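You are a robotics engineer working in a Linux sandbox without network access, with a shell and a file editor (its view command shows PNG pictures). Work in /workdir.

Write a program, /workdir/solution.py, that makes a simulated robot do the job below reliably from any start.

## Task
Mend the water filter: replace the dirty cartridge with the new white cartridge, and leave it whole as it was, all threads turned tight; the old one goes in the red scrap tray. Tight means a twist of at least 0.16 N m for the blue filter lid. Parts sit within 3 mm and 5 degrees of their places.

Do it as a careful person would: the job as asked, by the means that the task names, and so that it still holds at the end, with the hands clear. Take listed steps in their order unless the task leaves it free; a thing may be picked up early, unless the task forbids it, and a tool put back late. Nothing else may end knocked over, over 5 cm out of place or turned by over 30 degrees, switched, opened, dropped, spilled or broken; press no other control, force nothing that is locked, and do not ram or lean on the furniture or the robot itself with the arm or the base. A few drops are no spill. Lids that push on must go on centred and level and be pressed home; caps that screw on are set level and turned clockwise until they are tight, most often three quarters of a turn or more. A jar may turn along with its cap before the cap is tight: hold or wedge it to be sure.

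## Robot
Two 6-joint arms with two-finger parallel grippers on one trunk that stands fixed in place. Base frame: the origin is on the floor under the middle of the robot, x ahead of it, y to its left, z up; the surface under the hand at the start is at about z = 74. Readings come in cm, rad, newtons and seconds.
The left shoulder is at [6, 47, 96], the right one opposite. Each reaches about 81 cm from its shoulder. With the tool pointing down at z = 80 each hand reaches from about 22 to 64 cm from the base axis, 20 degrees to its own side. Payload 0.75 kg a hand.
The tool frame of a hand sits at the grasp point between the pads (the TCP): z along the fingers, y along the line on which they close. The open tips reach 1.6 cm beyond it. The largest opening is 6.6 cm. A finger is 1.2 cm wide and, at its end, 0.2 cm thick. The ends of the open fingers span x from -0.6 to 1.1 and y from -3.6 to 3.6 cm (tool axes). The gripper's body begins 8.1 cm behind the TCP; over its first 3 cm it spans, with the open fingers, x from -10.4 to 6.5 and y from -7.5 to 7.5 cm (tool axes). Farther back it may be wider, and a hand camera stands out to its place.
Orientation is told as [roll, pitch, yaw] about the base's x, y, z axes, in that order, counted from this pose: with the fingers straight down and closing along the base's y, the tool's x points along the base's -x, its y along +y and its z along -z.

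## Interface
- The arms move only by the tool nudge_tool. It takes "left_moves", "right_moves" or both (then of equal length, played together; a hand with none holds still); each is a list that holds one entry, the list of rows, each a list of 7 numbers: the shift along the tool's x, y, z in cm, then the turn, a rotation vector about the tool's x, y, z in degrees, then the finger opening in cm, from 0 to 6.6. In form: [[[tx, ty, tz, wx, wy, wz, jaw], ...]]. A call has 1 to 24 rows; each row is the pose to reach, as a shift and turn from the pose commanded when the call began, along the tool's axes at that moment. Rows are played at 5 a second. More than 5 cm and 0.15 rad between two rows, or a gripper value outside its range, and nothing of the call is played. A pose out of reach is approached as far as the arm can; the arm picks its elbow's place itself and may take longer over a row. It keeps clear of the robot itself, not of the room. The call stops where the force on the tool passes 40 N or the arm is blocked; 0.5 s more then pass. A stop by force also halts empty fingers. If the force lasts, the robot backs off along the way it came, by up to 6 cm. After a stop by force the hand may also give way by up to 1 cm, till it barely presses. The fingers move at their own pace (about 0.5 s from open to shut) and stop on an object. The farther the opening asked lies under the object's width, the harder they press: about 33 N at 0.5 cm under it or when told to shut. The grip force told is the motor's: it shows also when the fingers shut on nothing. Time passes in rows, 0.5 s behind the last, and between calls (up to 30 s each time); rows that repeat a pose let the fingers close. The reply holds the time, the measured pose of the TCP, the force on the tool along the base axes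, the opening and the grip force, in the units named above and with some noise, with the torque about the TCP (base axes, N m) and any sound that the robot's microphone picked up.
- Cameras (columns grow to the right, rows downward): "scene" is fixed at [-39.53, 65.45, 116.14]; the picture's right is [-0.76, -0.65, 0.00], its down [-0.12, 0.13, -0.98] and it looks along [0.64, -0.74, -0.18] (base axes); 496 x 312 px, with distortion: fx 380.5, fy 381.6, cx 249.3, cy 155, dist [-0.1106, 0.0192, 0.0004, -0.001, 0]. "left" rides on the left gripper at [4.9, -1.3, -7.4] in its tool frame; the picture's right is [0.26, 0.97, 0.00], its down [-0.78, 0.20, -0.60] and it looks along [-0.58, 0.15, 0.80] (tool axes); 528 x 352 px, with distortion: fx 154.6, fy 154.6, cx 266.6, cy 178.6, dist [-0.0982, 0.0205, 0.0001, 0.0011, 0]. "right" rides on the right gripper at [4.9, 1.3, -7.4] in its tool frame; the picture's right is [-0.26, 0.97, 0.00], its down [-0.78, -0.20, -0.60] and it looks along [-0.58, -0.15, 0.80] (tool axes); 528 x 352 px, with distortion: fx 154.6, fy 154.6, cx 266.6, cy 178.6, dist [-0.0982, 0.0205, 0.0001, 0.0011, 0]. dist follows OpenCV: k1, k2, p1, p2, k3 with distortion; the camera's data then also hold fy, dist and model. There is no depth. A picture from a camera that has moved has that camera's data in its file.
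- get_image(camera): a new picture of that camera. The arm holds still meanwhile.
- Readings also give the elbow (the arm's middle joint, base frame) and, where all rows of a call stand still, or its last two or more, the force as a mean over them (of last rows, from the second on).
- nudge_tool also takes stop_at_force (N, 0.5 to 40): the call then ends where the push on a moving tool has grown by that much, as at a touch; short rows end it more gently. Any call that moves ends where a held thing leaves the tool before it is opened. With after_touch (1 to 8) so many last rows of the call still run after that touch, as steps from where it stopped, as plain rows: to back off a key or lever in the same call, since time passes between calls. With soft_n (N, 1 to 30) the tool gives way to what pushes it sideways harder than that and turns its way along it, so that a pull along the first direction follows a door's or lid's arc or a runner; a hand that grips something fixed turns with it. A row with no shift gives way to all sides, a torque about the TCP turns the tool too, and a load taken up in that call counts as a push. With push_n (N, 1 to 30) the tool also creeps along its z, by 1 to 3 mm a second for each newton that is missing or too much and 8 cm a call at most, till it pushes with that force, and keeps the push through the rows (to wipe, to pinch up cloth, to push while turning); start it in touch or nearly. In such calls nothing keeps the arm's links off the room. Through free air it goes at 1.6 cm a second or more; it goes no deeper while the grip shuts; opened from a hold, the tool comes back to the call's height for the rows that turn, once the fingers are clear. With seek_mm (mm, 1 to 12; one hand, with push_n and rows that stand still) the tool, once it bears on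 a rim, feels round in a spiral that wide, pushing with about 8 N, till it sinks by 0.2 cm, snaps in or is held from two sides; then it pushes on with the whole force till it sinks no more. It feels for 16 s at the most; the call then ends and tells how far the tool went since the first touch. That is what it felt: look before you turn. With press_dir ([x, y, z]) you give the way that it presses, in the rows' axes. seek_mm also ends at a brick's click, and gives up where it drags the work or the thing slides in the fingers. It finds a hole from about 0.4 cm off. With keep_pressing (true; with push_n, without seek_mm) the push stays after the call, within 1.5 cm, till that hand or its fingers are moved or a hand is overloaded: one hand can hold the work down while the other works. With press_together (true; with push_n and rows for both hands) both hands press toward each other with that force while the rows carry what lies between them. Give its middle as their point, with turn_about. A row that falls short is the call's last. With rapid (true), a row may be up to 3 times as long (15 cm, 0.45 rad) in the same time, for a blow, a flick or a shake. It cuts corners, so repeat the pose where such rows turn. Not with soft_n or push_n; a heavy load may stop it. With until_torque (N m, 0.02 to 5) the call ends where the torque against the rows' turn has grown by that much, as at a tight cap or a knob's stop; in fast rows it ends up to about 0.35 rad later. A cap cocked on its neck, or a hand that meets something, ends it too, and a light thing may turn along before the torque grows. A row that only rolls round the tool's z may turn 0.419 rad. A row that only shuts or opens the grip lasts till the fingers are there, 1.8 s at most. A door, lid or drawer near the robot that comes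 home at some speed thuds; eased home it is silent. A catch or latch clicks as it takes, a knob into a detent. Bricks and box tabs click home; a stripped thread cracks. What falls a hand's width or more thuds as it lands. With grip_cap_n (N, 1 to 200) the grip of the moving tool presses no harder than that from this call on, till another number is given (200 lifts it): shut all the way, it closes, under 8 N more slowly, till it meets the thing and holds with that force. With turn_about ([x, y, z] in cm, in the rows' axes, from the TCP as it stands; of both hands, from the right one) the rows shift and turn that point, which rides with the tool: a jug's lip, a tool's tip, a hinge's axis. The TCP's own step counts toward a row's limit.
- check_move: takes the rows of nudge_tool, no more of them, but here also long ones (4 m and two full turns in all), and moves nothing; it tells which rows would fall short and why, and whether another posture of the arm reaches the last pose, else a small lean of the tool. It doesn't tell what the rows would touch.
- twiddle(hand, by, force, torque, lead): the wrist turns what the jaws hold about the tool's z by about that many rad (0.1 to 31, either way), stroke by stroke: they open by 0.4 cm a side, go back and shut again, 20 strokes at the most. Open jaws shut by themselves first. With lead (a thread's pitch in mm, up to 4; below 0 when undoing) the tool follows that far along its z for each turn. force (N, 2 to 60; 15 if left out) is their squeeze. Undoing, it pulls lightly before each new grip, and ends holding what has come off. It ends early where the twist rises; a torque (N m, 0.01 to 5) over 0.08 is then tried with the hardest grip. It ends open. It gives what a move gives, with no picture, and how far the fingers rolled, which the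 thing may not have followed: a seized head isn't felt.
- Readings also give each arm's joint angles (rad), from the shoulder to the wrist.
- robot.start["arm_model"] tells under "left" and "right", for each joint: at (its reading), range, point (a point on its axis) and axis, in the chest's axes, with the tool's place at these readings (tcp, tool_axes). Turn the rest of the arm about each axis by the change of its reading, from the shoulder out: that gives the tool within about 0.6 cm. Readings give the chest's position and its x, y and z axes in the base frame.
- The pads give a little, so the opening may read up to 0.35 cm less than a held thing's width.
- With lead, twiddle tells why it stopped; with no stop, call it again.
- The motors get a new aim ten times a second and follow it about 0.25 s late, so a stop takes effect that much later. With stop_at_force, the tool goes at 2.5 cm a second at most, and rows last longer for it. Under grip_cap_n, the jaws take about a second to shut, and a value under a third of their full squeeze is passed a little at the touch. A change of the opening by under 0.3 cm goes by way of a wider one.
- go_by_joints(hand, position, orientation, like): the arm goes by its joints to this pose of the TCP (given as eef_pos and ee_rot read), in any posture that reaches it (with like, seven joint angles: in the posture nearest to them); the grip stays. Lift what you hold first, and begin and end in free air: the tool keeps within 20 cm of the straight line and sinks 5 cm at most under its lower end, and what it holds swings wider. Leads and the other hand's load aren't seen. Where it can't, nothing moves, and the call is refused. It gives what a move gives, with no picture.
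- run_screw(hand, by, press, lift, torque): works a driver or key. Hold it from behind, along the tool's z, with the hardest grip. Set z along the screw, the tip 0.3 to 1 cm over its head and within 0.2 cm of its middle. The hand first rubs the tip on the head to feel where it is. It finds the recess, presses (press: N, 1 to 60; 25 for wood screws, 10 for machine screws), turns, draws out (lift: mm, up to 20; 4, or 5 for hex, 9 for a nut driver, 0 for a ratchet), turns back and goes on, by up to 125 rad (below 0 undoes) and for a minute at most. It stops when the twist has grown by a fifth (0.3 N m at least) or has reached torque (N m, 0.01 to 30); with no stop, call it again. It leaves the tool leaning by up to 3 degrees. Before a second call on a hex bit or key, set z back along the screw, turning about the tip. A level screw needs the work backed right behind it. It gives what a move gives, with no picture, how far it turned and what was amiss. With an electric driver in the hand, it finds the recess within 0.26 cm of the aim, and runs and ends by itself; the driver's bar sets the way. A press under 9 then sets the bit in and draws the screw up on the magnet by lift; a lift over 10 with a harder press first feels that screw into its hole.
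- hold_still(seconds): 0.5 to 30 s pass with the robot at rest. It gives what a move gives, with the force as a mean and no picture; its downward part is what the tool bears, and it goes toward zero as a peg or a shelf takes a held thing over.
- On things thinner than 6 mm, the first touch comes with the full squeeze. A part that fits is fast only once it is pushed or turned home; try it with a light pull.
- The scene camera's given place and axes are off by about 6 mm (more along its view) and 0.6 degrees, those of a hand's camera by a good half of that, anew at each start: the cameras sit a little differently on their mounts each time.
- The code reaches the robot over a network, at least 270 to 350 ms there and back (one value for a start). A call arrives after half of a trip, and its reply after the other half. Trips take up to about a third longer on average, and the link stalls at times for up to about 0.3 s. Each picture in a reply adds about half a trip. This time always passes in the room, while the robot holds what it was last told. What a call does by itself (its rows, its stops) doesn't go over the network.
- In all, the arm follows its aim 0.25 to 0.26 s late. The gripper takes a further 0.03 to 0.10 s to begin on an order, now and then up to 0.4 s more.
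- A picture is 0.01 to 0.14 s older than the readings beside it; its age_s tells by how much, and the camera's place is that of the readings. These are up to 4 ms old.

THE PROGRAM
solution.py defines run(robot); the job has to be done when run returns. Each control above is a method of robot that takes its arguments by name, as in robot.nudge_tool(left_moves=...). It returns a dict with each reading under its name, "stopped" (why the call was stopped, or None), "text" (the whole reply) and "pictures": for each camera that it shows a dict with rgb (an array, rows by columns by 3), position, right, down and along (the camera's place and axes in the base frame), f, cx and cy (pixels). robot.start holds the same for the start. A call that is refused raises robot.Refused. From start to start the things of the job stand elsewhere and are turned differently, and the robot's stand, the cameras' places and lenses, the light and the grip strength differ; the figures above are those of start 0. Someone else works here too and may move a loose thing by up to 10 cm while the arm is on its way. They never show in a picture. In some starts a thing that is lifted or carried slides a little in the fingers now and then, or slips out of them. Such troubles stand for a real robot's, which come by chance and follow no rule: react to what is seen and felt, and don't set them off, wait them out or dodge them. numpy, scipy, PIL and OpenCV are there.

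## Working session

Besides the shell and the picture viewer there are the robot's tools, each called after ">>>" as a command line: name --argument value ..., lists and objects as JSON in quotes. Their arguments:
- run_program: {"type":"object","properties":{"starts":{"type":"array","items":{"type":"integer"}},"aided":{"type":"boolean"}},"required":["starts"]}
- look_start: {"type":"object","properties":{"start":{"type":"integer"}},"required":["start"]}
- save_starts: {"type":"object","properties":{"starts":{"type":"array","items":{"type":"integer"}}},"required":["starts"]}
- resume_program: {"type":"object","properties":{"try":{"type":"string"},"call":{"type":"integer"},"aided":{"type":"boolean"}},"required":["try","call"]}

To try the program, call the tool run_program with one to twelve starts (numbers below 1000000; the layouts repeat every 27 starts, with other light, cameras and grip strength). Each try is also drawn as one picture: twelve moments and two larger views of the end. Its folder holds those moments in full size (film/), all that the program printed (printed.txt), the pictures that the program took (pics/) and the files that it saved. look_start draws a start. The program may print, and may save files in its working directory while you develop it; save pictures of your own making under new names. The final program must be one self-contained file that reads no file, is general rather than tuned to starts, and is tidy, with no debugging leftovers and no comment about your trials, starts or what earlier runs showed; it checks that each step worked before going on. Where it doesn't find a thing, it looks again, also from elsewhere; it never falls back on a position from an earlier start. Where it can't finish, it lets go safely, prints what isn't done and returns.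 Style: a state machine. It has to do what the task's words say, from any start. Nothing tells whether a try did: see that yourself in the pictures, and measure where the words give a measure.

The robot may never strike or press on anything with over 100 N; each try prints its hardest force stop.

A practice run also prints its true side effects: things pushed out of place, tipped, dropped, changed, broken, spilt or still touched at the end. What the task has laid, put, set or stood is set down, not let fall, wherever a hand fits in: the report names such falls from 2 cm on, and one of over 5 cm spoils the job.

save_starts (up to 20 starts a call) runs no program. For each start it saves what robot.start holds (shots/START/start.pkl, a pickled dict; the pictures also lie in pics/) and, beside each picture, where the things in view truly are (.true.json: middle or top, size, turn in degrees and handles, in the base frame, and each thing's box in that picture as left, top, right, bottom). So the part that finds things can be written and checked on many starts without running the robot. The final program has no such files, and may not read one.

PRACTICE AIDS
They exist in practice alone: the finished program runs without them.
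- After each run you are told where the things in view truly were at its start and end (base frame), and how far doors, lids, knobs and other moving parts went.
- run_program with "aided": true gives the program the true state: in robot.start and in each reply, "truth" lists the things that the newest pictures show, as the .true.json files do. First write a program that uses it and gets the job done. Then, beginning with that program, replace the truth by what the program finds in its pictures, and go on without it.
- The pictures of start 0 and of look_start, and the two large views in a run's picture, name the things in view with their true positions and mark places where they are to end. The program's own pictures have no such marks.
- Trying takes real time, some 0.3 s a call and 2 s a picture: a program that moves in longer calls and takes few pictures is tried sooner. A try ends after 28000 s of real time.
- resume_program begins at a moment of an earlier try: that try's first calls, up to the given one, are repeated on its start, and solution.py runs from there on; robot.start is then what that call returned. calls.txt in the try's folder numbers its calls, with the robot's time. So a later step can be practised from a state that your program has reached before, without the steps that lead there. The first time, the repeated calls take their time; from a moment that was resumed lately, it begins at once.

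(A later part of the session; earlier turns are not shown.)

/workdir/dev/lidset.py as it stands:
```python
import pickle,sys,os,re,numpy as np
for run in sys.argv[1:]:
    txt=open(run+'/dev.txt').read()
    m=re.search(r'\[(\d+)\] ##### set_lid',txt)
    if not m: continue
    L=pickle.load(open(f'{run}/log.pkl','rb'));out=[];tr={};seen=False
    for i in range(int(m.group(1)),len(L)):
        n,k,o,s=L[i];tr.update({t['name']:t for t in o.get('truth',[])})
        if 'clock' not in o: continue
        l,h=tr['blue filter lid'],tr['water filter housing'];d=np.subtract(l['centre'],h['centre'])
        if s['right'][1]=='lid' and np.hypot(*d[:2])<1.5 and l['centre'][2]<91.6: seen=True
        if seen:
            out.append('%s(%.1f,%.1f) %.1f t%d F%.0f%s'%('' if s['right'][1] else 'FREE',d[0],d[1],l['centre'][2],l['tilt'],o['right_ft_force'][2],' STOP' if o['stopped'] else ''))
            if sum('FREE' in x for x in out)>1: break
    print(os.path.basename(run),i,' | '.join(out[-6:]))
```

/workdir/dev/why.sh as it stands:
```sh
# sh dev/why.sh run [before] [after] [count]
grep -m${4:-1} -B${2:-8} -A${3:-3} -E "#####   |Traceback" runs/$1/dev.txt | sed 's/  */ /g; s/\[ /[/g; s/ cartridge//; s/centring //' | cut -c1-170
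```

>>> run_program --starts '[55,56,57,58,59,60,61,62,63,64,65,66]' --aided true

```text
start 55: the program ran to its end; ended at 607 s after 369 calls; force stops 0; side effects: none; picture: runs/022_start55/film.png
truly, at the start (base frame, cm): water filter housing middle [46.2, -13.2, 80.5], turned -119.0 degrees; white cartridge middle [49.3, 3.9, 80.1], turned -66.0 degrees; blue filter lid middle [46.2, -13.2, 89.7], turned -119.0 degrees; dirty cartridge middle [46.2, -13.2, 83.7], turned -119.0 degrees; scrap tray top [39.0, -32.0, 74.4], turned -90.0 degrees; cap holder middle [30.0, 2.0, 75.1], turned -90.0 degrees; red scrap tray middle [39.0, -32.0, 75.5], turned -90.0 degrees; brown pizza box lid flap middle [40.5, 26.2, 74.1], turned to 0.0 degrees (shut 90.0, open 0.0); brown pizza box right lid wing middle [29.2, 37.7, 74.1], turned to 0.0 degrees (shut 90.0, open 0.0); brown pizza box lid middle [40.5, 38.0, 74.1], turned to 0.0 degrees (shut 90.0, open 0.0); leaflet middle [70.2, -39.0, 87.3], turned -88.0 degrees
truly, at the end (base frame, cm): water filter housing middle [46.2, -12.9, 80.5], turned -120.0 degrees; white cartridge middle [46.3, -12.8, 83.7], turned -77.0 degrees; blue filter lid middle [46.2, -12.9, 89.7], turned -68.0 degrees; dirty cartridge middle [39.0, -32.1, 80.5], turned -135.0 degrees; scrap tray top [39.0, -32.0, 74.4], turned -90.0 degrees; red scrap tray middle [39.0, -32.0, 75.5], turned -90.0 degrees; brown pizza box right lid wing middle [29.2, 37.7, 74.1], turned to 0.0 degrees (shut 90.0, open 0.0); brown pizza box lid middle [40.5, 38.0, 74.1], turned to 0.0 degrees (shut 90.0, open 0.0); brown pizza box lid flap middle [40.5, 26.2, 74.1], turned to 0.0 degrees (shut 90.0, open 0.0); brown pizza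 box left lid wing middle [51.8, 37.7, 74.1], turned to 0.0 degrees (shut 90.0, open 0.0); leaflet middle [70.2, -39.0, 87.3], turned -88.0 degrees
truly, parts that move: brown pizza box lid flap turns from 90 (shut) to 0 (open) degrees: 0 at the start, 0 to 0 on the way, 0 at the end; brown pizza box right lid wing turns from 90 (shut) to 0 (open) degrees: 0 at the start, 0 to 0 on the way, 0 at the end; brown pizza box lid turns from 90 (shut) to 0 (open) degrees: 0 at the start, 0 to 0 on the way, 0 at the end; brown pizza box left lid wing turns from 90 (shut) to 0 (open) degrees: 0 at the start, 0 to 0 on the way, 0 at the end; brown pizza box back wall turns from 90 (shut) to 0 (open) degrees: -0 at the start, -0 to -0 on the way, -0 at the end; brown pizza box left back ear turns from 90 (shut) to 0 (open) degrees: 0 at the start, 0 to 0 on the way, 0 at the end; brown pizza box right back ear turns from 90 (shut) to 0 (open) degrees: 0 at the start, 0 to 0 on the way, 0 at the end; brown pizza box right side turns from 90 (shut) to 0 (open) degrees: 0 at the start, 0 to 0 on the way, 0 at the end

start 56: the program ran to its end; ended at 714 s after 423 calls; force stops 1, the hardest at 40 N; side effects: none; picture: runs/022_start56/film.png
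truly, at the start (base frame, cm): water filter housing middle [47.2, -14.0, 80.5], turned -118.0 degrees; white cartridge middle [57.6, 5.9, 80.1], turned 77.0 degrees; blue filter lid middle [47.2, -14.0, 89.7], turned -118.0 degrees; dirty cartridge middle [47.2, -14.0, 83.7], turned -118.0 degrees; scrap tray top [39.0, -32.0, 74.4], turned -90.0 degrees; cap holder middle [30.0, 2.0, 75.1], turned -90.0 degrees; red scrap tray middle [39.0, -32.0, 75.5], turned -90.0 degrees; leaflet middle [67.9, -39.0, 87.3], turned -90.0 degrees; brown pizza box lid flap middle [40.5, 26.2, 74.1], turned to 0.0 degrees (shut 90.0, open 0.0)
truly, at the end (base frame, cm): water filter housing middle [47.2, -13.5, 80.5], turned -120.0 degrees; white cartridge middle [47.2, -13.4, 83.7], turned 42.0 degrees; blue filter lid middle [47.2, -13.5, 89.7], turned -62.0 degrees; dirty cartridge middle [38.8, -31.8, 80.5], turned -135.0 degrees; scrap tray top [39.0, -32.0, 74.4], turned -90.0 degrees; red scrap tray middle [39.0, -32.0, 75.5], turned -90.0 degrees; brown pizza box right lid wing middle [29.2, 37.7, 74.1], turned to 0.0 degrees (shut 90.0, open 0.0); brown pizza box lid middle [40.5, 38.0, 74.1], turned to 0.0 degrees (shut 90.0, open 0.0); brown pizza box right back ear middle [28.2, 50.4, 74.1], turned to 0.0 degrees (shut 90.0, open 0.0); brown pizza box lid flap middle [40.5, 26.2, 74.1], turned to 0.0 degrees (shut 90.0, open 0.0); brown pizza box back wall middle [40.5, 50.3, 74.1], turned to -0.0 degrees (shut 90.0, open 0.0); brown pizza box left lid wing middle [51.8, 37.7, 74.1], turned to 0.0 degrees (shut 90.0, open 0.0); brown pizza box left back ear middle [52.8, 50.4, 74.1], turned to 0.0 degrees (shut 90.0, open 0.0); leaflet middle [67.9, -39.0, 87.3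], turned -90.0 degrees; brown pizza box right side middle [28.2, 63.2, 74.1], turned to 0.0 degrees (shut 90.0, open 0.0); brown pizza box middle [40.5, 63.2, 74.1], turned 180.0 degrees
truly, parts that move: brown pizza box lid flap turns from 90 (shut) to 0 (open) degrees: 0 at the start, 0 to 0 on the way, 0 at the end; brown pizza box lid turns from 90 (shut) to 0 (open) degrees: 0 at the start, 0 to 0 on the way, 0 at the end; brown pizza box right lid wing turns from 90 (shut) to 0 (open) degrees: 0 at the start, 0 to 0 on the way, 0 at the end; brown pizza box left lid wing turns from 90 (shut) to 0 (open) degrees: 0 at the start, 0 to 0 on the way, 0 at the end; brown pizza box back wall turns from 90 (shut) to 0 (open) degrees: -0 at the start, -0 to -0 on the way, -0 at the end; brown pizza box left back ear turns from 90 (shut) to 0 (open) degrees: 0 at the start, 0 to 0 on the way, 0 at the end; brown pizza box right back ear turns from 90 (shut) to 0 (open) degrees: 0 at the start, 0 to 0 on the way, 0 at the end; brown pizza box right side turns from 90 (shut) to 0 (open) degrees: 0 at the start, 0 to 0 on the way, 0 at the end
  the right arm was stopped: stopped in row 4 (right hand): the force on the tool passed its limit at 40 N (the readings are from after the stop); the commanded pose is now the measured one

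start 57: the program ran to its end; ended at 603 s after 332 calls; force stops 0; side effects: none; picture: runs/022_start57/film.png
truly, at the start (base frame, cm): water filter housing middle [31.3, -19.4, 80.5], turned -99.0 degrees; white cartridge middle [37.4, 2.9, 80.1], turned 154.0 degrees; blue filter lid middle [31.3, -19.4, 89.7], turned -99.0 degrees; dirty cartridge middle [31.3, -19.4, 83.7], turned -99.0 degrees; scrap tray top [39.0, -37.0, 74.4], turned -90.0 degrees; brown pizza box back wall middle [40.5, 45.3, 74.1], turned to -0.0 degrees (shut 90.0, open 0.0); red scrap tray middle [39.0, -37.0, 75.5], turned -90.0 degrees; brown pizza box middle [40.5, 58.2, 74.1], turned 180.0 degrees; brown pizza box right back ear middle [28.2, 45.4, 74.1], turned to 0.0 degrees (shut 90.0, open 0.0); brown pizza box left back ear middle [52.8, 45.4, 74.1], turned to 0.0 degrees (shut 90.0, open 0.0); brown pizza box lid middle [40.5, 33.0, 74.1], turned to 0.0 degrees (shut 90.0, open 0.0); brown pizza box right side middle [28.2, 58.2, 74.1], turned to 0.0 degrees (shut 90.0, open 0.0); brown pizza box left side middle [52.8, 58.2, 74.1], turned to 0.0 degrees (shut 90.0, open 0.0); brown pizza box right lid wing middle [29.2, 32.7, 74.1], turned to 0.0 degrees (shut 90.0, open 0.0); brown pizza box left lid wing middle [51.8, 32.7, 74.1], turned to 0.0 degrees (shut 90.0, open 0.0); leaflet middle [70.9, 58.0, 87.3], turned -90.0 degrees
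truly, at the end (base frame, cm): water filter housing middle [31.3, -19.2, 80.5], turned -99.0 degrees; white cartridge middle [31.2, -19.2, 83.7], turned 144.0 degrees; blue filter lid middle [31.3, -19.2, 89.7], turned -66.0 degrees; dirty cartridge middle [38.9, -36.9, 80.5], turned -129.0 degrees; scrap tray top [39.0, -37.0, 74.4], turned -90.0 degrees; red scrap tray middle [39.0, -37.0, 75.5], turned -90.0 degrees; brown pizza box right lid wing middle [29.2, 32.7, 74.1], turned to 0.0 degrees (shut 90.0, open 0.0); brown pizza box lid middle [40.5, 33.0, 74.1], turned to 0.0 degrees (shut 90.0, open 0.0); brown pizza box back wall middle [40.5, 45.3, 74.1], turned to -0.0 degrees (shut 90.0, open 0.0); brown pizza box lid flap middle [40.5, 21.2, 74.1], turned to 0.0 degrees (shut 90.0, open 0.0); brown pizza box left lid wing middle [51.8, 32.7, 74.1], turned to 0.0 degrees (shut 90.0, open 0.0); brown pizza box left back ear middle [52.8, 45.4, 74.1], turned to 0.0 degrees (shut 90.0, open 0.0); brown pizza box middle [40.5, 58.2, 74.1], turned 180.0 degrees; leaflet middle [66.4, -44.8, 87.3], turned -93.0 degrees; brown pizza box left side middle [52.8, 58.2, 74.1], turned to 0.0 degrees (shut 90.0, open 0.0)
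truly, parts that move: brown pizza box back wall turns from 90 (shut) to 0 (open) degrees: -0 at the start, -0 to -0 on the way, -0 at the end; brown pizza box right back ear turns from 90 (shut) to 0 (open) degrees: 0 at the start, 0 to 0 on the way, 0 at the end; brown pizza box left back ear turns from 90 (shut) to 0 (open) degrees: 0 at the start, 0 to 0 on the way, 0 at the end; brown pizza box lid turns from 90 (shut) to 0 (open) degrees: 0 at the start, 0 to 0 on the way, 0 at the end; brown pizza box right side turns from 90 (shut) to 0 (open) degrees: 0 at the start, 0 to 0 on the way, 0 at the end; brown pizza box left side turns from 90 (shut) to 0 (open) degrees: 0 at the start, 0 to 0 on the way, 0 at the end; brown pizza box right lid wing turns from 90 (shut) to 0 (open) degrees: 0 at the start, 0 to 0 on the way, 0 at the end; brown pizza box left lid wing turns from 90 (shut) to 0 (open) degrees: 0 at the start, 0 to 0 on the way, 0 at the end

start 58: the program ran to its end; ended at 633 s after 382 calls; force stops 0; side effects: none; picture: runs/022_start58/film.png
truly, at the start (base frame, cm): water filter housing middle [50.2, -18.8, 80.5], turned -111.0 degrees; white cartridge middle [55.7, 5.5, 80.1], turned -85.0 degrees; blue filter lid middle [50.2, -18.8, 89.7], turned -111.0 degrees; dirty cartridge middle [50.2, -18.8, 83.7], turned -111.0 degrees; scrap tray top [44.0, -37.0, 74.4], turned -90.0 degrees; cap holder middle [35.0, -3.0, 75.1], turned -90.0 degrees; red scrap tray middle [44.0, -37.0, 75.5], turned -90.0 degrees; brown pizza box lid flap middle [45.5, 21.2, 74.1], turned to 0.0 degrees (shut 90.0, open 0.0); brown pizza box right lid wing middle [34.2, 32.7, 74.1], turned to 0.0 degrees (shut 90.0, open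 0.0)
truly, at the end (base frame, cm): water filter housing middle [50.2, -18.8, 80.5], turned -110.0 degrees; white cartridge middle [50.3, -18.8, 83.7], turned -104.0 degrees; blue filter lid middle [50.2, -18.8, 89.7], turned -163.0 degrees; dirty cartridge middle [43.9, -37.0, 80.5], turned -128.0 degrees; scrap tray top [44.0, -37.0, 74.4], turned -90.0 degrees; brown pizza box right lid wing middle [34.2, 32.7, 74.1], turned to 0.0 degrees (shut 90.0, open 0.0); red scrap tray middle [44.0, -37.0, 75.5], turned -90.0 degrees; brown pizza box right back ear middle [33.2, 45.4, 74.1], turned to 0.0 degrees (shut 90.0, open 0.0); brown pizza box lid middle [45.5, 33.0, 74.1], turned to 0.0 degrees (shut 90.0, open 0.0); brown pizza box back wall middle [45.5, 45.3, 74.1], turned to -0.0 degrees (shut 90.0, open 0.0); brown pizza box right side middle [33.2, 58.2, 74.1], turned to 0.0 degrees (shut 90.0, open 0.0); brown pizza box lid flap middle [45.5, 21.2, 74.1], turned to 0.0 degrees (shut 90.0, open 0.0); brown pizza box middle [45.5, 58.2, 74.1], turned 180.0 degrees; brown pizza box left lid wing middle [56.8, 32.7, 74.1], turned to 0.0 degrees (shut 90.0, open 0.0); brown pizza box left back ear middle [57.8, 45.4, 74.1], turned to 0.0 degrees (shut 90.0, open 0.0); brown pizza box left side middle [57.8, 58.2, 74.1], turned to 0.0 degrees (shut 90.0, open 0.0)
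truly, parts that move: brown pizza box lid flap turns from 90 (shut) to 0 (open) degrees: 0 at the start, 0 to 0 on the way, 0 at the end; brown pizza box right lid wing turns from 90 (shut) to 0 (open) degrees: 0 at the start, 0 to 0 on the way, 0 at the end; brown pizza box lid turns from 90 (shut) to 0 (open) degrees: 0 at the start, 0 to 0 on the way, 0 at the end; brown pizza box left lid wing turns from 90 (shut) to 0 (open) degrees: 0 at the start, 0 to 0 on the way, 0 at the end; brown pizza box back wall turns from 90 (shut) to 0 (open) degrees: -0 at the start, -0 to -0 on the way, -0 at the end; brown pizza box right back ear turns from 90 (shut) to 0 (open) degrees: 0 at the start, 0 to 0 on the way, 0 at the end; brown pizza box left back ear turns from 90 (shut) to 0 (open) degrees: 0 at the start, 0 to 0 on the way, 0 at the end; brown pizza box right side turns from 90 (shut) to 0 (open) degrees: 0 at the start, 0 to 0 on the way, 0 at the end

start 59: the program ran to its end; ended at 643 s after 395 calls; force stops 0; side effects: none; picture: runs/022_start59/film.png
truly, at the start (base frame, cm): water filter housing middle [46.5, -18.7, 80.5], turned -102.0 degrees; white cartridge middle [46.2, 12.1, 80.1], turned -51.0 degrees; blue filter lid middle [46.5, -18.7, 89.7], turned -102.0 degrees; dirty cartridge middle [46.5, -18.7, 83.7], turned -102.0 degrees; scrap tray top [39.0, -37.0, 74.4], turned -90.0 degrees; cap holder middle [30.0, -3.0, 75.1], turned -90.0 degrees; red scrap tray middle [39.0, -37.0, 75.5], turned -90.0 degrees; brown pizza box lid flap middle [40.5, 21.2, 74.1], turned to 0.0 degrees (shut 90.0, open 0.0); leaflet middle [70.0, -44.7, 87.3], turned -97.0 degrees; brown pizza box right lid wing middle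 [29.2, 32.7, 74.1], turned to 0.0 degrees (shut 90.0, open 0.0)
truly, at the end (base frame, cm): water filter housing middle [47.2, -18.8, 80.5], turned -99.0 degrees; white cartridge middle [47.3, -18.8, 83.7], turned -80.0 degrees; yellow centring cap middle [47.3, -18.8, 90.1], turned -99.0 degrees; blue filter lid middle [47.2, -18.8, 89.7], turned -120.0 degrees; dirty cartridge middle [39.1, -36.9, 80.5], turned -96.0 degrees; scrap tray top [39.0, -37.0, 74.4], turned -90.0 degrees; red scrap tray middle [39.0, -37.0, 75.5], turned -90.0 degrees; brown pizza box right lid wing middle [29.2, 32.7, 74.1], turned to 0.0 degrees (shut 90.0, open 0.0); brown pizza box lid middle [40.5, 33.0, 74.1], turned to 0.0 degrees (shut 90.0, open 0.0); brown pizza box right back ear middle [28.2, 45.4, 74.1], turned to 0.0 degrees (shut 90.0, open 0.0); brown pizza box back wall middle [40.5, 45.3, 74.1], turned to -0.0 degrees (shut 90.0, open 0.0); brown pizza box lid flap middle [40.5, 21.2, 74.1], turned to 0.0 degrees (shut 90.0, open 0.0); brown pizza box left lid wing middle [51.8, 32.7, 74.1], turned to 0.0 degrees (shut 90.0, open 0.0); brown pizza box left back ear middle [52.8, 45.4, 74.1], turned to 0.0 degrees (shut 90.0, open 0.0); brown pizza box right side middle [28.2, 58.2, 74.1], turned to 0.0 degrees (shut 90.0, open 0.0); brown pizza box middle [40.5, 58.2, 74.1], turned 180.0 degrees
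truly, parts that move: brown pizza box lid flap turns from 90 (shut) to 0 (open) degrees: 0 at the start, 0 to 0 on the way, 0 at the end; brown pizza box right lid wing turns from 90 (shut) to 0 (open) degrees: 0 at the start, 0 to 0 on the way, 0 at the end; brown pizza box lid turns from 90 (shut) to 0 (open) degrees: 0 at the start, 0 to 0 on the way, 0 at the end; brown pizza box left lid wing turns from 90 (shut) to 0 (open) degrees: 0 at the start, 0 to 0 on the way, 0 at the end; brown pizza box back wall turns from 90 (shut) to 0 (open) degrees: -0 at the start, -0 to -0 on the way, -0 at the end; brown pizza box right back ear turns from 90 (shut) to 0 (open) degrees: 0 at the start, 0 to 0 on the way, 0 at the end; brown pizza box left back ear turns from 90 (shut) to 0 (open) degrees: 0 at the start, 0 to 0 on the way, 0 at the end; brown pizza box right side turns from 90 (shut) to 0 (open) degrees: 0 at the start, 0 to 0 on the way, 0 at the end

start 60: the program ran to its end; ended at 689 s after 404 calls; force stops 0; side effects: none; picture: runs/022_start60/film.png
truly, at the start (base frame, cm): water filter housing middle [37.1, -12.3, 80.5], turned -66.0 degrees; white cartridge middle [57.4, 9.9, 80.1], turned -120.0 degrees; blue filter lid middle [37.1, -12.3, 89.7], turned -66.0 degrees; dirty cartridge middle [37.1, -12.3, 83.7], turned -66.0 degrees; scrap tray top [44.0, -32.0, 74.4], turned -90.0 degrees; cap holder middle [35.0, 2.0, 75.1], turned -90.0 degrees; red scrap tray middle [44.0, -32.0, 75.5], turned -90.0 degrees; brown pizza box lid flap middle [45.5, 26.2, 74.1], turned to 0.0 degrees (shut 90.0, open 0.0)
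truly, at the end (base frame, cm): water filter housing middle [37.2, -12.2, 80.5], turned -67.0 degrees; white cartridge middle [37.1, -12.3, 83.7], turned -132.0 degrees; blue filter lid middle [37.2, -12.2, 89.7], turned -19.0 degrees; dirty cartridge middle [44.0, -32.2, 80.5], turned -92.0 degrees; scrap tray top [44.0, -32.0, 74.4], turned -90.0 degrees; brown pizza box right lid wing middle [34.2, 37.7, 74.1], turned to 0.0 degrees (shut 90.0, open 0.0); red scrap tray middle [44.0, -32.0, 75.5], turned -90.0 degrees; brown pizza box lid middle [45.5, 38.0, 74.1], turned to 0.0 degrees (shut 90.0, open 0.0); brown pizza box right back ear middle [33.2, 50.4, 74.1], turned to 0.0 degrees (shut 90.0, open 0.0); brown pizza box lid flap middle [45.5, 26.2, 74.1], turned to 0.0 degrees (shut 90.0, open 0.0); brown pizza box back wall middle [45.5, 50.3, 74.1], turned to -0.0 degrees (shut 90.0, open 0.0); brown pizza box left lid wing middle [56.8, 37.7, 74.1], turned to 0.0 degrees (shut 90.0, open 0.0); leaflet middle [72.0, -39.5, 87.3], turned -87.0 degrees
truly, parts that move: brown pizza box lid flap turns from 90 (shut) to 0 (open) degrees: 0 at the start, 0 to 0 on the way, 0 at the end; brown pizza box right lid wing turns from 90 (shut) to 0 (open) degrees: 0 at the start, 0 to 0 on the way, 0 at the end; brown pizza box lid turns from 90 (shut) to 0 (open) degrees: 0 at the start, 0 to 0 on the way, 0 at the end; brown pizza box left lid wing turns from 90 (shut) to 0 (open) degrees: 0 at the start, 0 to 0 on the way, 0 at the end; brown pizza box back wall turns from 90 (shut) to 0 (open) degrees: -0 at the start, -0 to -0 on the way, -0 at the end; brown pizza box left back ear turns from 90 (shut) to 0 (open) degrees: 0 at the start, 0 to 0 on the way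, 0 at the end; brown pizza box right back ear turns from 90 (shut) to 0 (open) degrees: 0 at the start, 0 to 0 on the way, 0 at the end; brown pizza box right side turns from 90 (shut) to 0 (open) degrees: 0 at the start, 0 to 0 on the way, 0 at the end

start 61: the program ran to its end; ended at 739 s after 425 calls; force stops 1, the hardest at 40 N; side effects: none; picture: runs/022_start61/film.png
truly, at the start (base frame, cm): water filter housing middle [48.3, -12.0, 80.5], turned -98.0 degrees; white cartridge middle [58.2, 6.7, 80.1], turned -96.0 degrees; blue filter lid middle [48.3, -12.0, 89.7], turned -98.0 degrees; dirty cartridge middle [48.3, -12.0, 83.7], turned -98.0 degrees; scrap tray top [54.0, -32.0, 74.4], turned -90.0 degrees; cap holder middle [45.0, 2.0, 75.1], turned -90.0 degrees; red scrap tray middle [54.0, -32.0, 75.5], turned -90.0 degrees; brown pizza box lid flap middle [55.5, 26.2, 74.1], turned to 0.0 degrees (shut 90.0, open 0.0); brown pizza box right lid wing middle [44.2, 37.7, 74.1], turned to 0.0 degrees (shut 90.0, open 0.0)
truly, at the end (base frame, cm): water filter housing middle [47.6, -12.5, 80.5], turned -93.0 degrees; white cartridge middle [47.5, -12.4, 83.7], turned -108.0 degrees; yellow centring cap middle [47.5, -12.5, 90.1], turned -112.0 degrees; blue filter lid middle [47.6, -12.5, 89.7], turned -115.0 degrees; dirty cartridge middle [54.0, -32.0, 80.5], turned -118.0 degrees; scrap tray top [54.0, -32.0, 74.4], turned -90.0 degrees; brown pizza box right lid wing middle [44.2, 37.7, 74.1], turned to 0.0 degrees (shut 90.0, open 0.0); red scrap tray middle [54.0, -32.0, 75.5], turned -90.0 degrees; brown pizza box lid middle [55.5, 38.0, 74.1], turned to 0.0 degrees (shut 90.0, open 0.0); brown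 pizza box lid flap middle [55.5, 26.2, 74.1], turned to 0.0 degrees (shut 90.0, open 0.0); brown pizza box back wall middle [55.5, 50.3, 74.1], turned to -0.0 degrees (shut 90.0, open 0.0); brown pizza box right side middle [43.2, 63.2, 74.1], turned to 0.0 degrees (shut 90.0, open 0.0)
truly, parts that move: brown pizza box lid flap turns from 90 (shut) to 0 (open) degrees: 0 at the start, 0 to 0 on the way, 0 at the end; brown pizza box right lid wing turns from 90 (shut) to 0 (open) degrees: 0 at the start, 0 to 0 on the way, 0 at the end; brown pizza box lid turns from 90 (shut) to 0 (open) degrees: 0 at the start, 0 to 0 on the way, 0 at the end; brown pizza box left lid wing turns from 90 (shut) to 0 (open) degrees: 0 at the start, 0 to 0 on the way, 0 at the end; brown pizza box back wall turns from 90 (shut) to 0 (open) degrees: -0 at the start, -0 to -0 on the way, -0 at the end; brown pizza box right back ear turns from 90 (shut) to 0 (open) degrees: 0 at the start, 0 to 0 on the way, 0 at the end; brown pizza box right side turns from 90 (shut) to 0 (open) degrees: 0 at the start, 0 to 0 on the way, 0 at the end
  the right arm was stopped: stopped in row 3 (right hand): the force on the tool passed its limit at 40 N (the readings are from after the stop); the commanded pose is now the measured one

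start 62: the program ran to its end; ended at 681 s after 397 calls; force stops 0; side effects: none; picture: runs/022_start62/film.png
truly, at the start (base frame, cm): water filter housing middle [39.2, -18.1, 80.5], turned -113.0 degrees; white cartridge middle [49.7, 1.7, 80.1], turned -162.0 degrees; blue filter lid middle [39.2, -18.1, 89.7], turned -113.0 degrees; dirty cartridge middle [39.2, -18.1, 83.7], turned -113.0 degrees; scrap tray top [44.0, -37.0, 74.4], turned -90.0 degrees; cap holder middle [35.0, -3.0, 75.1], turned -90.0 degrees; red scrap tray middle [44.0, -37.0, 75.5], turned -90.0 degrees; brown pizza box lid flap middle [45.5, 21.2, 74.1], turned to 0.0 degrees (shut 90.0, open 0.0); brown pizza box right lid wing middle [34.2, 32.7, 74.1], turned to 0.0 degrees (shut 90.0, open 0.0)
truly, at the end (base frame, cm): water filter housing middle [39.4, -18.0, 80.5], turned -113.0 degrees; white cartridge middle [39.3, -17.9, 83.7], turned -169.0 degrees; blue filter lid middle [39.4, -18.0, 89.7], turned -62.0 degrees; dirty cartridge middle [44.2, -37.1, 80.5], turned -150.0 degrees; scrap tray top [44.0, -37.0, 74.4], turned -90.0 degrees; brown pizza box right lid wing middle [34.2, 32.7, 74.1], turned to 0.0 degrees (shut 90.0, open 0.0); red scrap tray middle [44.0, -37.0, 75.5], turned -90.0 degrees; brown pizza box right back ear middle [33.2, 45.4, 74.1], turned to 0.0 degrees (shut 90.0, open 0.0); brown pizza box lid middle [45.5, 33.0, 74.1], turned to 0.0 degrees (shut 90.0, open 0.0); brown pizza box lid flap middle [45.5, 21.2, 74.1], turned to 0.0 degrees (shut 90.0, open 0.0); brown pizza box left lid wing middle [56.8, 32.7, 74.1], turned to 0.0 degrees (shut 90.0, open 0.0); brown pizza box left back ear middle [57.8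, 45.4, 74.1], turned to 0.0 degrees (shut 90.0, open 0.0); leaflet middle [72.0, -44.9, 87.3], turned -88.0 degrees
truly, parts that move: brown pizza box lid flap turns from 90 (shut) to 0 (open) degrees: 0 at the start, 0 to 0 on the way, 0 at the end; brown pizza box right lid wing turns from 90 (shut) to 0 (open) degrees: 0 at the start, 0 to 0 on the way, 0 at the end; brown pizza box lid turns from 90 (shut) to 0 (open) degrees: 0 at the start, 0 to 0 on the way, 0 at the end; brown pizza box left lid wing turns from 90 (shut) to 0 (open) degrees: 0 at the start, 0 to 0 on the way, 0 at the end; brown pizza box back wall turns from 90 (shut) to 0 (open) degrees: -0 at the start, -0 to -0 on the way, -0 at the end; brown pizza box right back ear turns from 90 (shut) to 0 (open) degrees: 0 at the start, 0 to 0 on the way, 0 at the end; brown pizza box left back ear turns from 90 (shut) to 0 (open) degrees: 0 at the start, 0 to 0 on the way, 0 at the end; brown pizza box right side turns from 90 (shut) to 0 (open) degrees: 0 at the start, 0 to 0 on the way, 0 at the end

start 63: the program ran to its end; ended at 632 s after 364 calls; force stops 0; side effects: none; picture: runs/022_start63/film.png
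truly, at the start (base frame, cm): water filter housing middle [37.7, -18.8, 80.5], turned -72.0 degrees; white cartridge middle [54.2, 13.6, 80.1], turned -83.0 degrees; blue filter lid middle [37.7, -18.8, 89.7], turned -72.0 degrees; dirty cartridge middle [37.7, -18.8, 83.7], turned -72.0 degrees; scrap tray top [44.0, -37.0, 74.4], turned -90.0 degrees; cap holder middle [35.0, -3.0, 75.1], turned -90.0 degrees; red scrap tray middle [44.0, -37.0, 75.5], turned -90.0 degrees; brown pizza box lid flap middle [45.5, 21.2, 74.1], turned to 0.0 degrees (shut 90.0, open 0.0); brown pizza box right lid wing middle [34.2, 32.7, 74.1], turned to 0.0 degrees (shut 90.0, open 0.0)
truly, at the end (base frame, cm): water filter housing middle [37.9, -18.7, 80.5], turned -73.0 degrees; white cartridge middle [37.9, -18.6, 83.7], turned -105.0 degrees; yellow centring cap middle [37.9, -18.6, 90.1], turned -75.0 degrees; blue filter lid middle [37.9, -18.7, 89.7], turned -47.0 degrees; dirty cartridge middle [43.8, -36.8, 80.5], turned -99.0 degrees; brown pizza box right lid wing middle [34.2, 32.7, 74.1], turned to 0.0 degrees (shut 90.0, open 0.0); red scrap tray middle [44.0, -37.0, 75.5], turned -90.0 degrees; brown pizza box right back ear middle [33.2, 45.4, 74.1], turned to 0.0 degrees (shut 90.0, open 0.0); brown pizza box lid middle [45.5, 33.0, 74.1], turned to 0.0 degrees (shut 90.0, open 0.0); brown pizza box back wall middle [45.5, 45.3, 74.1], turned to -0.0 degrees (shut 90.0, open 0.0); brown pizza box lid flap middle [45.5, 21.2, 74.1], turned to 0.0 degrees (shut 90.0, open 0.0); brown pizza box middle [45.5, 58.2, 74.1], turned 180.0 degrees; brown pizza box left lid wing middle [56.8, 32.7, 74.1], turned to 0.0 degrees (shut 90.0, open 0.0); brown pizza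 box left back ear middle [57.8, 45.4, 74.1], turned to 0.0 degrees (shut 90.0, open 0.0); brown pizza box left side middle [57.8, 58.2, 74.1], turned to 0.0 degrees (shut 90.0, open 0.0)
truly, parts that move: brown pizza box lid flap turns from 90 (shut) to 0 (open) degrees: 0 at the start, 0 to 0 on the way, 0 at the end; brown pizza box right lid wing turns from 90 (shut) to 0 (open) degrees: 0 at the start, 0 to 0 on the way, 0 at the end; brown pizza box lid turns from 90 (shut) to 0 (open) degrees: 0 at the start, 0 to 0 on the way, 0 at the end; brown pizza box left lid wing turns from 90 (shut) to 0 (open) degrees: 0 at the start, 0 to 0 on the way, 0 at the end; brown pizza box back wall turns from 90 (shut) to 0 (open) degrees: -0 at the start, -0 to -0 on the way, -0 at the end; brown pizza box right back ear turns from 90 (shut) to 0 (open) degrees: 0 at the start, 0 to 0 on the way, 0 at the end; brown pizza box left back ear turns from 90 (shut) to 0 (open) degrees: 0 at the start, 0 to 0 on the way, 0 at the end; brown pizza box left side turns from 90 (shut) to 0 (open) degrees: 0 at the start, 0 to 0 on the way, 0 at the end

start 64: the program ran to its end; ended at 701 s after 427 calls; force stops 0; side effects: none; picture: runs/022_start64/film.png
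truly, at the start (base frame, cm): water filter housing middle [49.7, -13.4, 80.5], turned -88.0 degrees; white cartridge middle [41.1, 8.9, 80.1], turned -174.0 degrees; blue filter lid middle [49.7, -13.4, 89.7], turned -88.0 degrees; dirty cartridge middle [49.7, -13.4, 83.7], turned -88.0 degrees; scrap tray top [44.0, -32.0, 74.4], turned -90.0 degrees; cap holder middle [35.0, 2.0, 75.1], turned -90.0 degrees; red scrap tray middle [44.0, -32.0, 75.5], turned -90.0 degrees; brown pizza box lid flap middle [45.5, 26.2, 74.1], turned to 0.0 degrees (shut 90.0, open 0.0)
truly, at the end (base frame, cm): water filter housing middle [49.5, -13.2, 80.5], turned -88.0 degrees; white cartridge middle [49.4, -13.2, 83.7], turned 166.0 degrees; blue filter lid middle [49.5, -13.2, 89.7], turned -30.0 degrees; dirty cartridge middle [44.2, -32.1, 80.5], turned -103.0 degrees; scrap tray top [44.0, -32.0, 74.4], turned -90.0 degrees; brown pizza box right lid wing middle [34.2, 37.7, 74.1], turned to 0.0 degrees (shut 90.0, open 0.0); red scrap tray middle [44.0, -32.0, 75.5], turned -90.0 degrees; brown pizza box right back ear middle [33.2, 50.4, 74.1], turned to 0.0 degrees (shut 90.0, open 0.0); brown pizza box lid middle [45.5, 38.0, 74.1], turned to 0.0 degrees (shut 90.0, open 0.0); brown pizza box lid flap middle [45.5, 26.2, 74.1], turned to 0.0 degrees (shut 90.0, open 0.0); brown pizza box left lid wing middle [56.8, 37.7, 74.1], turned to 0.0 degrees (shut 90.0, open 0.0)
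truly, parts that move: brown pizza box lid flap turns from 90 (shut) to 0 (open) degrees: 0 at the start, 0 to 0 on the way, 0 at the end; brown pizza box right lid wing turns from 90 (shut) to 0 (open) degrees: 0 at the start, 0 to 0 on the way, 0 at the end; brown pizza box lid turns from 90 (shut) to 0 (open) degrees: 0 at the start, 0 to 0 on the way, 0 at the end; brown pizza box left lid wing turns from 90 (shut) to 0 (open) degrees: 0 at the start, 0 to 0 on the way, 0 at the end; brown pizza box left back ear turns from 90 (shut) to 0 (open) degrees: 0 at the start, 0 to 0 on the way, 0 at the end; brown pizza box back wall turns from 90 (shut) to 0 (open) degrees: -0 at the start, -0 to -0 on the way, -0 at the end; brown pizza box right back ear turns from 90 (shut) to 0 (open) degrees: 0 at the start, 0 to 0 on the way, 0 at the end; brown pizza box right side turns from 90 (shut) to 0 (open) degrees: 0 at the start, 0 to 0 on the way, 0 at the end

start 65: the program ran to its end; ended at 615 s after 352 calls; force stops 0; side effects: none; picture: runs/022_start65/film.png
truly, at the start (base frame, cm): water filter housing middle [42.9, -9.7, 80.5], turned -81.0 degrees; white cartridge middle [47.8, 4.6, 80.1], turned -99.0 degrees; blue filter lid middle [42.9, -9.7, 89.7], turned -81.0 degrees; dirty cartridge middle [42.9, -9.7, 83.7], turned -81.0 degrees; scrap tray top [39.0, -32.0, 74.4], turned -90.0 degrees; cap holder middle [30.0, 2.0, 75.1], turned -90.0 degrees; red scrap tray middle [39.0, -32.0, 75.5], turned -90.0 degrees; brown pizza box lid flap middle [40.5, 26.2, 74.1], turned to 0.0 degrees (shut 90.0, open 0.0); leaflet middle [62.9, -39.1, 87.3], turned -89.0 degrees; brown pizza box right lid wing middle [29.2, 37.7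, 74.1], turned to 0.0 degrees (shut 90.0, open 0.0); brown pizza box lid middle [40.5, 38.0, 74.1], turned to 0.0 degrees (shut 90.0, open 0.0)
truly, at the end (base frame, cm): water filter housing middle [42.9, -9.6, 80.5], turned -81.0 degrees; white cartridge middle [43.0, -9.5, 83.7], turned -105.0 degrees; blue filter lid middle [42.9, -9.6, 89.7], turned -36.0 degrees; dirty cartridge middle [39.2, -32.2, 80.5], turned -83.0 degrees; scrap tray top [39.0, -32.0, 74.4], turned -90.0 degrees; red scrap tray middle [39.0, -32.0, 75.5], turned -90.0 degrees; brown pizza box right lid wing middle [29.2, 37.7, 74.1], turned to 0.0 degrees (shut 90.0, open 0.0); brown pizza box lid middle [40.5, 38.0, 74.1], turned to 0.0 degrees (shut 90.0, open 0.0); brown pizza box lid flap middle [40.5, 26.2, 74.1], turned to 0.0 degrees (shut 90.0, open 0.0); leaflet middle [62.9, -39.1, 87.3], turned -89.0 degrees; brown pizza box left lid wing middle [51.8, 37.7, 74.1], turned to 0.0 degrees (shut 90.0, open 0.0)
truly, parts that move: brown pizza box lid flap turns from 90 (shut) to 0 (open) degrees: 0 at the start, 0 to 0 on the way, 0 at the end; brown pizza box right lid wing turns from 90 (shut) to 0 (open) degrees: 0 at the start, 0 to 0 on the way, 0 at the end; brown pizza box lid turns from 90 (shut) to 0 (open) degrees: 0 at the start, 0 to 0 on the way, 0 at the end; brown pizza box left lid wing turns from 90 (shut) to 0 (open) degrees: 0 at the start, 0 to 0 on the way, 0 at the end; brown pizza box back wall turns from 90 (shut) to 0 (open) degrees: -0 at the start, -0 to -0 on the way, -0 at the end; brown pizza box left back ear turns from 90 (shut) to 0 (open) degrees: 0 at the start, 0 to 0 on the way, 0 at the end; brown pizza box right back ear turns from 90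 (shut) to 0 (open) degrees: 0 at the start, 0 to 0 on the way, 0 at the end; brown pizza box right side turns from 90 (shut) to 0 (open) degrees: 0 at the start, 0 to 0 on the way, 0 at the end

start 66: the program ran to its end; ended at 609 s after 359 calls; force stops 0; side effects: none; picture: runs/022_start66/film.png
truly, at the start (base frame, cm): water filter housing middle [48.2, -15.7, 80.5], turned -83.0 degrees; white cartridge middle [39.4, 10.1, 80.1], turned -40.0 degrees; blue filter lid middle [48.2, -15.7, 89.7], turned -83.0 degrees; dirty cartridge middle [48.2, -15.7, 83.7], turned -83.0 degrees; scrap tray top [39.0, -37.0, 74.4], turned -90.0 degrees; cap holder middle [30.0, -3.0, 75.1], turned -90.0 degrees; brown pizza box lid flap middle [40.5, 21.2, 74.1], turned to 0.0 degrees (shut 90.0, open 0.0); red scrap tray middle [39.0, -37.0, 75.5], turned -90.0 degrees; brown pizza box right lid wing middle [29.2, 32.7, 74.1], turned to 0.0 degrees (shut 90.0, open 0.0); brown pizza box lid middle [40.5, 33.0, 74.1], turned to 0.0 degrees (shut 90.0, open 0.0)
truly, at the end (base frame, cm): water filter housing middle [48.2, -15.6, 80.5], turned -83.0 degrees; white cartridge middle [48.1, -15.7, 83.7], turned -64.0 degrees; blue filter lid middle [48.2, -15.6, 89.7], turned -21.0 degrees; dirty cartridge middle [39.0, -37.0, 80.5], turned -103.0 degrees; scrap tray top [39.0, -37.0, 74.4], turned -90.0 degrees; red scrap tray middle [39.0, -37.0, 75.5], turned -90.0 degrees; brown pizza box right lid wing middle [29.2, 32.7, 74.1], turned to 0.0 degrees (shut 90.0, open 0.0); brown pizza box lid middle [40.5, 33.0, 74.1], turned to 0.0 degrees (shut 90.0, open 0.0); brown pizza box right back ear middle [28.2, 45.4, 74.1], turned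 to 0.0 degrees (shut 90.0, open 0.0); brown pizza box back wall middle [40.5, 45.3, 74.1], turned to -0.0 degrees (shut 90.0, open 0.0); brown pizza box lid flap middle [40.5, 21.2, 74.1], turned to 0.0 degrees (shut 90.0, open 0.0); brown pizza box left lid wing middle [51.8, 32.7, 74.1], turned to 0.0 degrees (shut 90.0, open 0.0); brown pizza box left back ear middle [52.8, 45.4, 74.1], turned to 0.0 degrees (shut 90.0, open 0.0); brown pizza box right side middle [28.2, 58.2, 74.1], turned to 0.0 degrees (shut 90.0, open 0.0); brown pizza box middle [40.5, 58.2, 74.1], turned 180.0 degrees; brown pizza box left side middle [52.8, 58.2, 74.1], turned to 0.0 degrees (shut 90.0, open 0.0)
truly, parts that move: brown pizza box lid flap turns from 90 (shut) to 0 (open) degrees: 0 at the start, 0 to 0 on the way, 0 at the end; brown pizza box right lid wing turns from 90 (shut) to 0 (open) degrees: 0 at the start, 0 to 0 on the way, 0 at the end; brown pizza box lid turns from 90 (shut) to 0 (open) degrees: 0 at the start, 0 to 0 on the way, 0 at the end; brown pizza box left lid wing turns from 90 (shut) to 0 (open) degrees: 0 at the start, 0 to 0 on the way, 0 at the end; brown pizza box back wall turns from 90 (shut) to 0 (open) degrees: -0 at the start, -0 to -0 on the way, -0 at the end; brown pizza box right back ear turns from 90 (shut) to 0 (open) degrees: 0 at the start, 0 to 0 on the way, 0 at the end; brown pizza box left back ear turns from 90 (shut) to 0 (open) degrees: 0 at the start, 0 to 0 on the way, 0 at the end; brown pizza box right side turns from 90 (shut) to 0 (open) degrees: 0 at the start, 0 to 0 on the way, 0 at the end
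```

```bash
cd /workdir && cp -r src old/src_022; python3 dev/lidset.py runs/022*; sh dev/why.sh 022_start56 6 14; echo; sh dev/why.sh 022_start61 6 14
```

```text
022_start55 290 (0.3,0.3) 90.9 t2 F9 | (0.4,0.1) 90.9 t1 F7 | (0.4,0.1) 90.8 t1 F12 | (0.4,0.2) 90.8 t2 F9 | FREE(0.4,0.2) 90.7 t3 F-1 | FREE(0.4,0.2) 90.7 t3 F-4
022_start56 341 (0.0,0.0) 90.6 t0 F13 | (0.0,0.0) 90.6 t0 F7 | (0.0,0.0) 90.6 t0 F8 | (0.0,0.0) 90.6 t0 F8 | FREE(0.0,0.0) 90.6 t0 F-1 | FREE(0.0,0.0) 90.6 t0 F-5
022_start57 265 (0.2,0.2) 90.9 t2 F10 | (0.5,0.2) 90.8 t0 F9 | (0.3,0.1) 90.8 t0 F10 | (0.2,0.1) 90.7 t3 F10 | FREE(0.0,0.0) 90.6 t0 F-2 | FREE(0.0,0.0) 90.6 t0 F-5
022_start58 309 (0.4,0.2) 90.8 t2 F11 | (0.4,0.2) 90.7 t3 F6 | (0.3,0.2) 90.7 t3 F7 | (0.0,0.0) 90.6 t0 F9 | FREE(0.0,0.0) 90.6 t0 F0 | FREE(0.0,0.0) 90.6 t0 F-6
022_start59 321 (0.0,0.0) 90.6 t0 F11 | (0.0,0.0) 90.6 t0 F10 | (0.0,0.0) 90.6 t0 F8 | (0.0,0.0) 90.6 t0 F9 | FREE(0.0,0.0) 90.6 t0 F-2 | FREE(0.0,0.0) 90.6 t0 F-5
022_start60 332 (0.4,0.3) 90.8 t0 F11 | (0.4,0.2) 90.8 t2 F7 | (0.0,0.0) 90.6 t0 F13 | (0.0,0.0) 90.6 t0 F6 | FREE(0.0,0.0) 90.6 t0 F-1 | FREE(0.0,0.0) 90.6 t0 F-5
022_start61 330 (0.0,0.0) 90.6 t0 F10 | (0.0,0.0) 90.6 t0 F4 | (0.0,0.0) 90.6 t0 F5 | (0.0,0.0) 90.6 t0 F4 | FREE(0.0,0.0) 90.6 t0 F-0 | FREE(0.0,0.0) 90.6 t0 F-4
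022_start62 320 (0.3,0.3) 90.8 t3 F8 | (0.0,0.0) 90.6 t0 F18 | (0.0,0.0) 90.6 t0 F13 | (0.0,0.0) 90.6 t0 F8 | FREE(0.0,0.0) 90.6 t0 F-2 | FREE(0.0,0.0) 90.6 t0 F-4
022_start63 291 (0.3,0.4) 90.8 t0 F11 | (0.3,0.3) 90.8 t0 F4 | (0.4,0.3) 90.7 t3 F11 | (0.4,0.2) 90.7 t3 F7 | FREE(0.0,0.0) 90.6 t0 F-1 | FREE(0.0,0.0) 90.6 t0 F-5
022_start64 316 (0.3,0.3) 90.7 t3 F12 | (0.0,0.0) 90.6 t0 F8 | (0.0,0.0) 90.6 t0 F15 | (0.0,0.0) 90.6 t0 F6 | FREE(0.0,0.0) 90.6 t0 F-2 | FREE(0.0,0.0) 90.6 t0 F-5
022_start65 274 (0.1,0.4) 90.7 t2 F10 | (0.2,0.4) 90.7 t2 F8 | (0.3,0.3) 90.7 t3 F12 | (0.0,0.0) 90.6 t0 F12 | FREE(0.0,0.0) 90.6 t0 F-1 | FREE(0.0,0.0) 90.6 t0 F-4
022_start66 289 (0.1,0.0) 90.6 t0 F12 | (0.0,0.0) 90.6 t0 F7 | (0.0,0.0) 90.6 t0 F7 | (0.0,0.0) 90.6 t0 F5 | FREE(0.0,0.0) 90.6 t0 F-0 | FREE(0.0,0.0) 90.6 t0 F-4
[294] check_hold lid [46.72 -13.49 92.9 ] y127 t0.7 | err [-0.51 0.17 -0. ] y-55.0 t2 hold [-0.11 0.09 2.84] l15.9 [0.55, 0.3, 0.26, 0.25, 0.33, 0.7]
[300] lower n3 gap 0.04 r [46.52 -13.64 92.18] y63 l15.8 Fz3 Tz0.02 j5.76 lid[47.0, -13.7, 93.2] y-55.0 t1
[301] lower n1 gap -0.26 r [46.5 -13.66 90.67] y63 l15.7 Fz3 Tz-0.03 j5.76 lid[47.0, -13.7, 91.7] y-55.0 t1
[302] check_hold lid [46.33 -13.6 87.84] y128 t1.8 | err [-0.56 0.15 -0.06] y-55.0 t1 hold [-0.13 -0.01 2.83] l17.2 [0.53, 0.24, 0.25, 0.28, 0.34, 0.62]
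[311] lower n6 gap 0.04 r [46.81 -13.34 89.58] y62 l17.8 Fz10 Tz0.08 j5.76 lid[47.5, -13.1, 90.7] y-57.0 t5
[313] TEXT ['stopped in row 4 (right hand): the force on the tool passed its limit at 40 N (the readings are from after the stop); the commanded pose is now the measured 
[313] ##### the right arm was stopped: stopped in row 4 (right hand): the force on the tool passed its limit at 40 N (the readings are from after the stop); the commanded
[313] ##### set_lid
[318] check_hold lid [46.71 -24.64 94.84] y105 t2.2 | err [-0.51 -0.01 -0.16] y-84.0 t2 hold [0.01 -0.05 2.67] l15.8 [0.64, 0.17, 0.22, 0.13, 0.64, 0.59]
[318] find housing [46.69 -13.42 74. ] y60 t0.0 | err [-0.41 0.18 -0. ] y-120.0 t0 [0.99]
[321] check_hold lid [46.67 -13.37 93.39] y128 t4.9 | err [-0.49 0.22 0.07] y-61.0 t2 hold [-0.06 -0.03 2.43] l20.7 [0.3, 0.26, 0.37, 0.35, 0.66, 0.78]
[327] lower n4 gap -0.45 r [46.62 -13.52 91.28] y63 l20.5 Fz2 Tz0.07 j5.72 lid[47.0, -13.7, 92.7] y-61.0 t3
[328] lower n1 gap -0.41 r [46.59 -13.57 90.12] y62 l20.3 Fz2 Tz0.00 j5.72 lid[47.0, -13.7, 91.5] y-61.0 t3
[329] check_hold lid [46.6 -13.47 87.69] y127 t0.6 | err [-0.43 0.2 -0.01] y-61.0 t3 hold [-0.07 0.04 2.42] l19.7 [0.55, 0.27, 0.23, 0.31, 0.33, 0.64]
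[336] lower n4 gap 0.09 r [46.64 -13.61 89.21] y63 l19.9 Fz13 Tz0.09 j5.72 lid[47.1, -13.6, 90.6] y-61.0 t0
[343] release n4 r [46.7 -13.65 97.3 ] y28 l19.6 Fz1 Tz-0.01 j6.60
[344] measure lid [46.75 -13.39 86.47] y86 t0.6 | err [-0.41 0.22 -0.33] y-96.0 t0 [0.9, 0.74, 0.73]
[344] ##### tighten
[347] find housing [46.72 -13.4 74. ] y60 t0.0 | err [-0.48 0.2 -0. ] y-120.0 t0 [0.99]
[351] find lid [46.66 -13.52 86.8 ] y86 t0.0 | err [-0.54 0.08 -0. ] y-96.0 t0 [0.49, 0.48, 0.51]
[353] measure lid [46.68 -13.33 86.34] y83 t0.9 | err [-0.57 0.3 -0.46] y-96.0 t0 [0.77, 0.76]

[333] measure lid [47.7 -12.77 86.53] y29 t0.2 | err [-0.29 -0.07 -0.27] y-152.0 t0 [0.94, 0.84, 0.83]
[333] ##### tighten
[336] find housing [47.67 -12.81 74. ] y85 t0.0 | err [-0.33 -0.11 -0. ] y-95.0 t0 [1.01]
[340] find lid [47.51 -12.77 86.8 ] y27 t0.0 | err [-0.49 -0.07 -0. ] y-152.0 t0 [0.61, 0.62, 0.61]
[343] measure lid [47.47 -12.97 86.4 ] y-151 t0.4 | err [-0.56 -0.27 -0.4 ] y-152.0 t0 [0.73, 0.75]
[348] TEXT ['stopped in row 3 (right hand): the force on the tool passed its limit at 40 N (the readings are from after the stop); the commanded pose is now the measured 
[348] ##### the right arm was stopped: stopped in row 3 (right hand): the force on the tool passed its limit at 40 N (the readings are from after the stop); the commanded
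[348] ##### tighten
[353] find housing [47.69 -12.81 74. ] y85 t0.0 | err [-0.31 -0.11 -0. ] y-95.0 t0 [1.0]
[357] find lid [47.55 -12.8 86.8 ] y148 t0.0 | err [-0.45 -0.1 0.1 ] y149.0 t0 [0.59, 0.6, 0.59]
[359] measure lid [47.44 -12.83 86.35] y148 t0.2 | err [-0.57 -0.12 -0.35] y149.0 t0 [0.72, 0.72]
[361] seize n2 r [47.37 -12.75 94.2 ] y148 l0.2 Fz3 Tz0.03 j1.12 hold [0.07 -0.01 7.85] lid[48.0, -12.7, 90.5] y149.0 t0
[362] roll 180 r [47.77 -13.01 94.05] y-32 l2.3 Fz15 Tz0.08 j1.12 lid[48.0, -12.7, 90.4] y-32.0 t0 hou[48.0, -12.7, 80.5] y-95.0 t0
[365] release n3 r [47.5 -12.84 96.62] y-32 l1.5 Fz-3 Tz0.00 j6.58
[367] measure lid [47.39 -12.84 86.27] y147 t0.5 | err [-0.61 -0.1 -0.33] y-33.0 t0 [0.75, 0.74]
[371] seize n4 r [47.39 -12.73 94.04] y147 l0.2 Fz4 Tz-0.02 j1.09 hold [-0.04 0.02 7.75] lid[47.9, -12.7, 90.4] y-33.0 t0
[372] roll 180 r [47.69 -12.94 93.86] y-33 l0.6 Fz9 Tz0.03 j1.09 lid[47.9, -12.7, 90.2] y147.0 t0 hou[47.9, -12.7, 80.5] y-95.0 t0
[375] release n3 r [46.98 -12.6 96.19] y-33 l1.1 Fz0 Tz-0.04 j6.61
[377] measure lid [47.37 -12.82 86.12] y148 t0.2 | err [-0.54 -0.1 -0.28] y147.0 t0 [0.74, 0.75]
[382] seize n5 r [47.34 -12.72 93.89] y147 l0.3 Fz15 Tz-0.01 j1.09 hold [-0.08 0.05 7.75] lid[47.9, -12.7, 90.2] y147.0 t0
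[383] roll 180 r [47.67 -12.94 93.71] y-33 l0.4 Fz17 Tz0.06 j1.09 lid[47.9, -12.7, 90.1] y-32.0 t0 hou[47.9, -12.7, 80.5] y-95.0 t0
```

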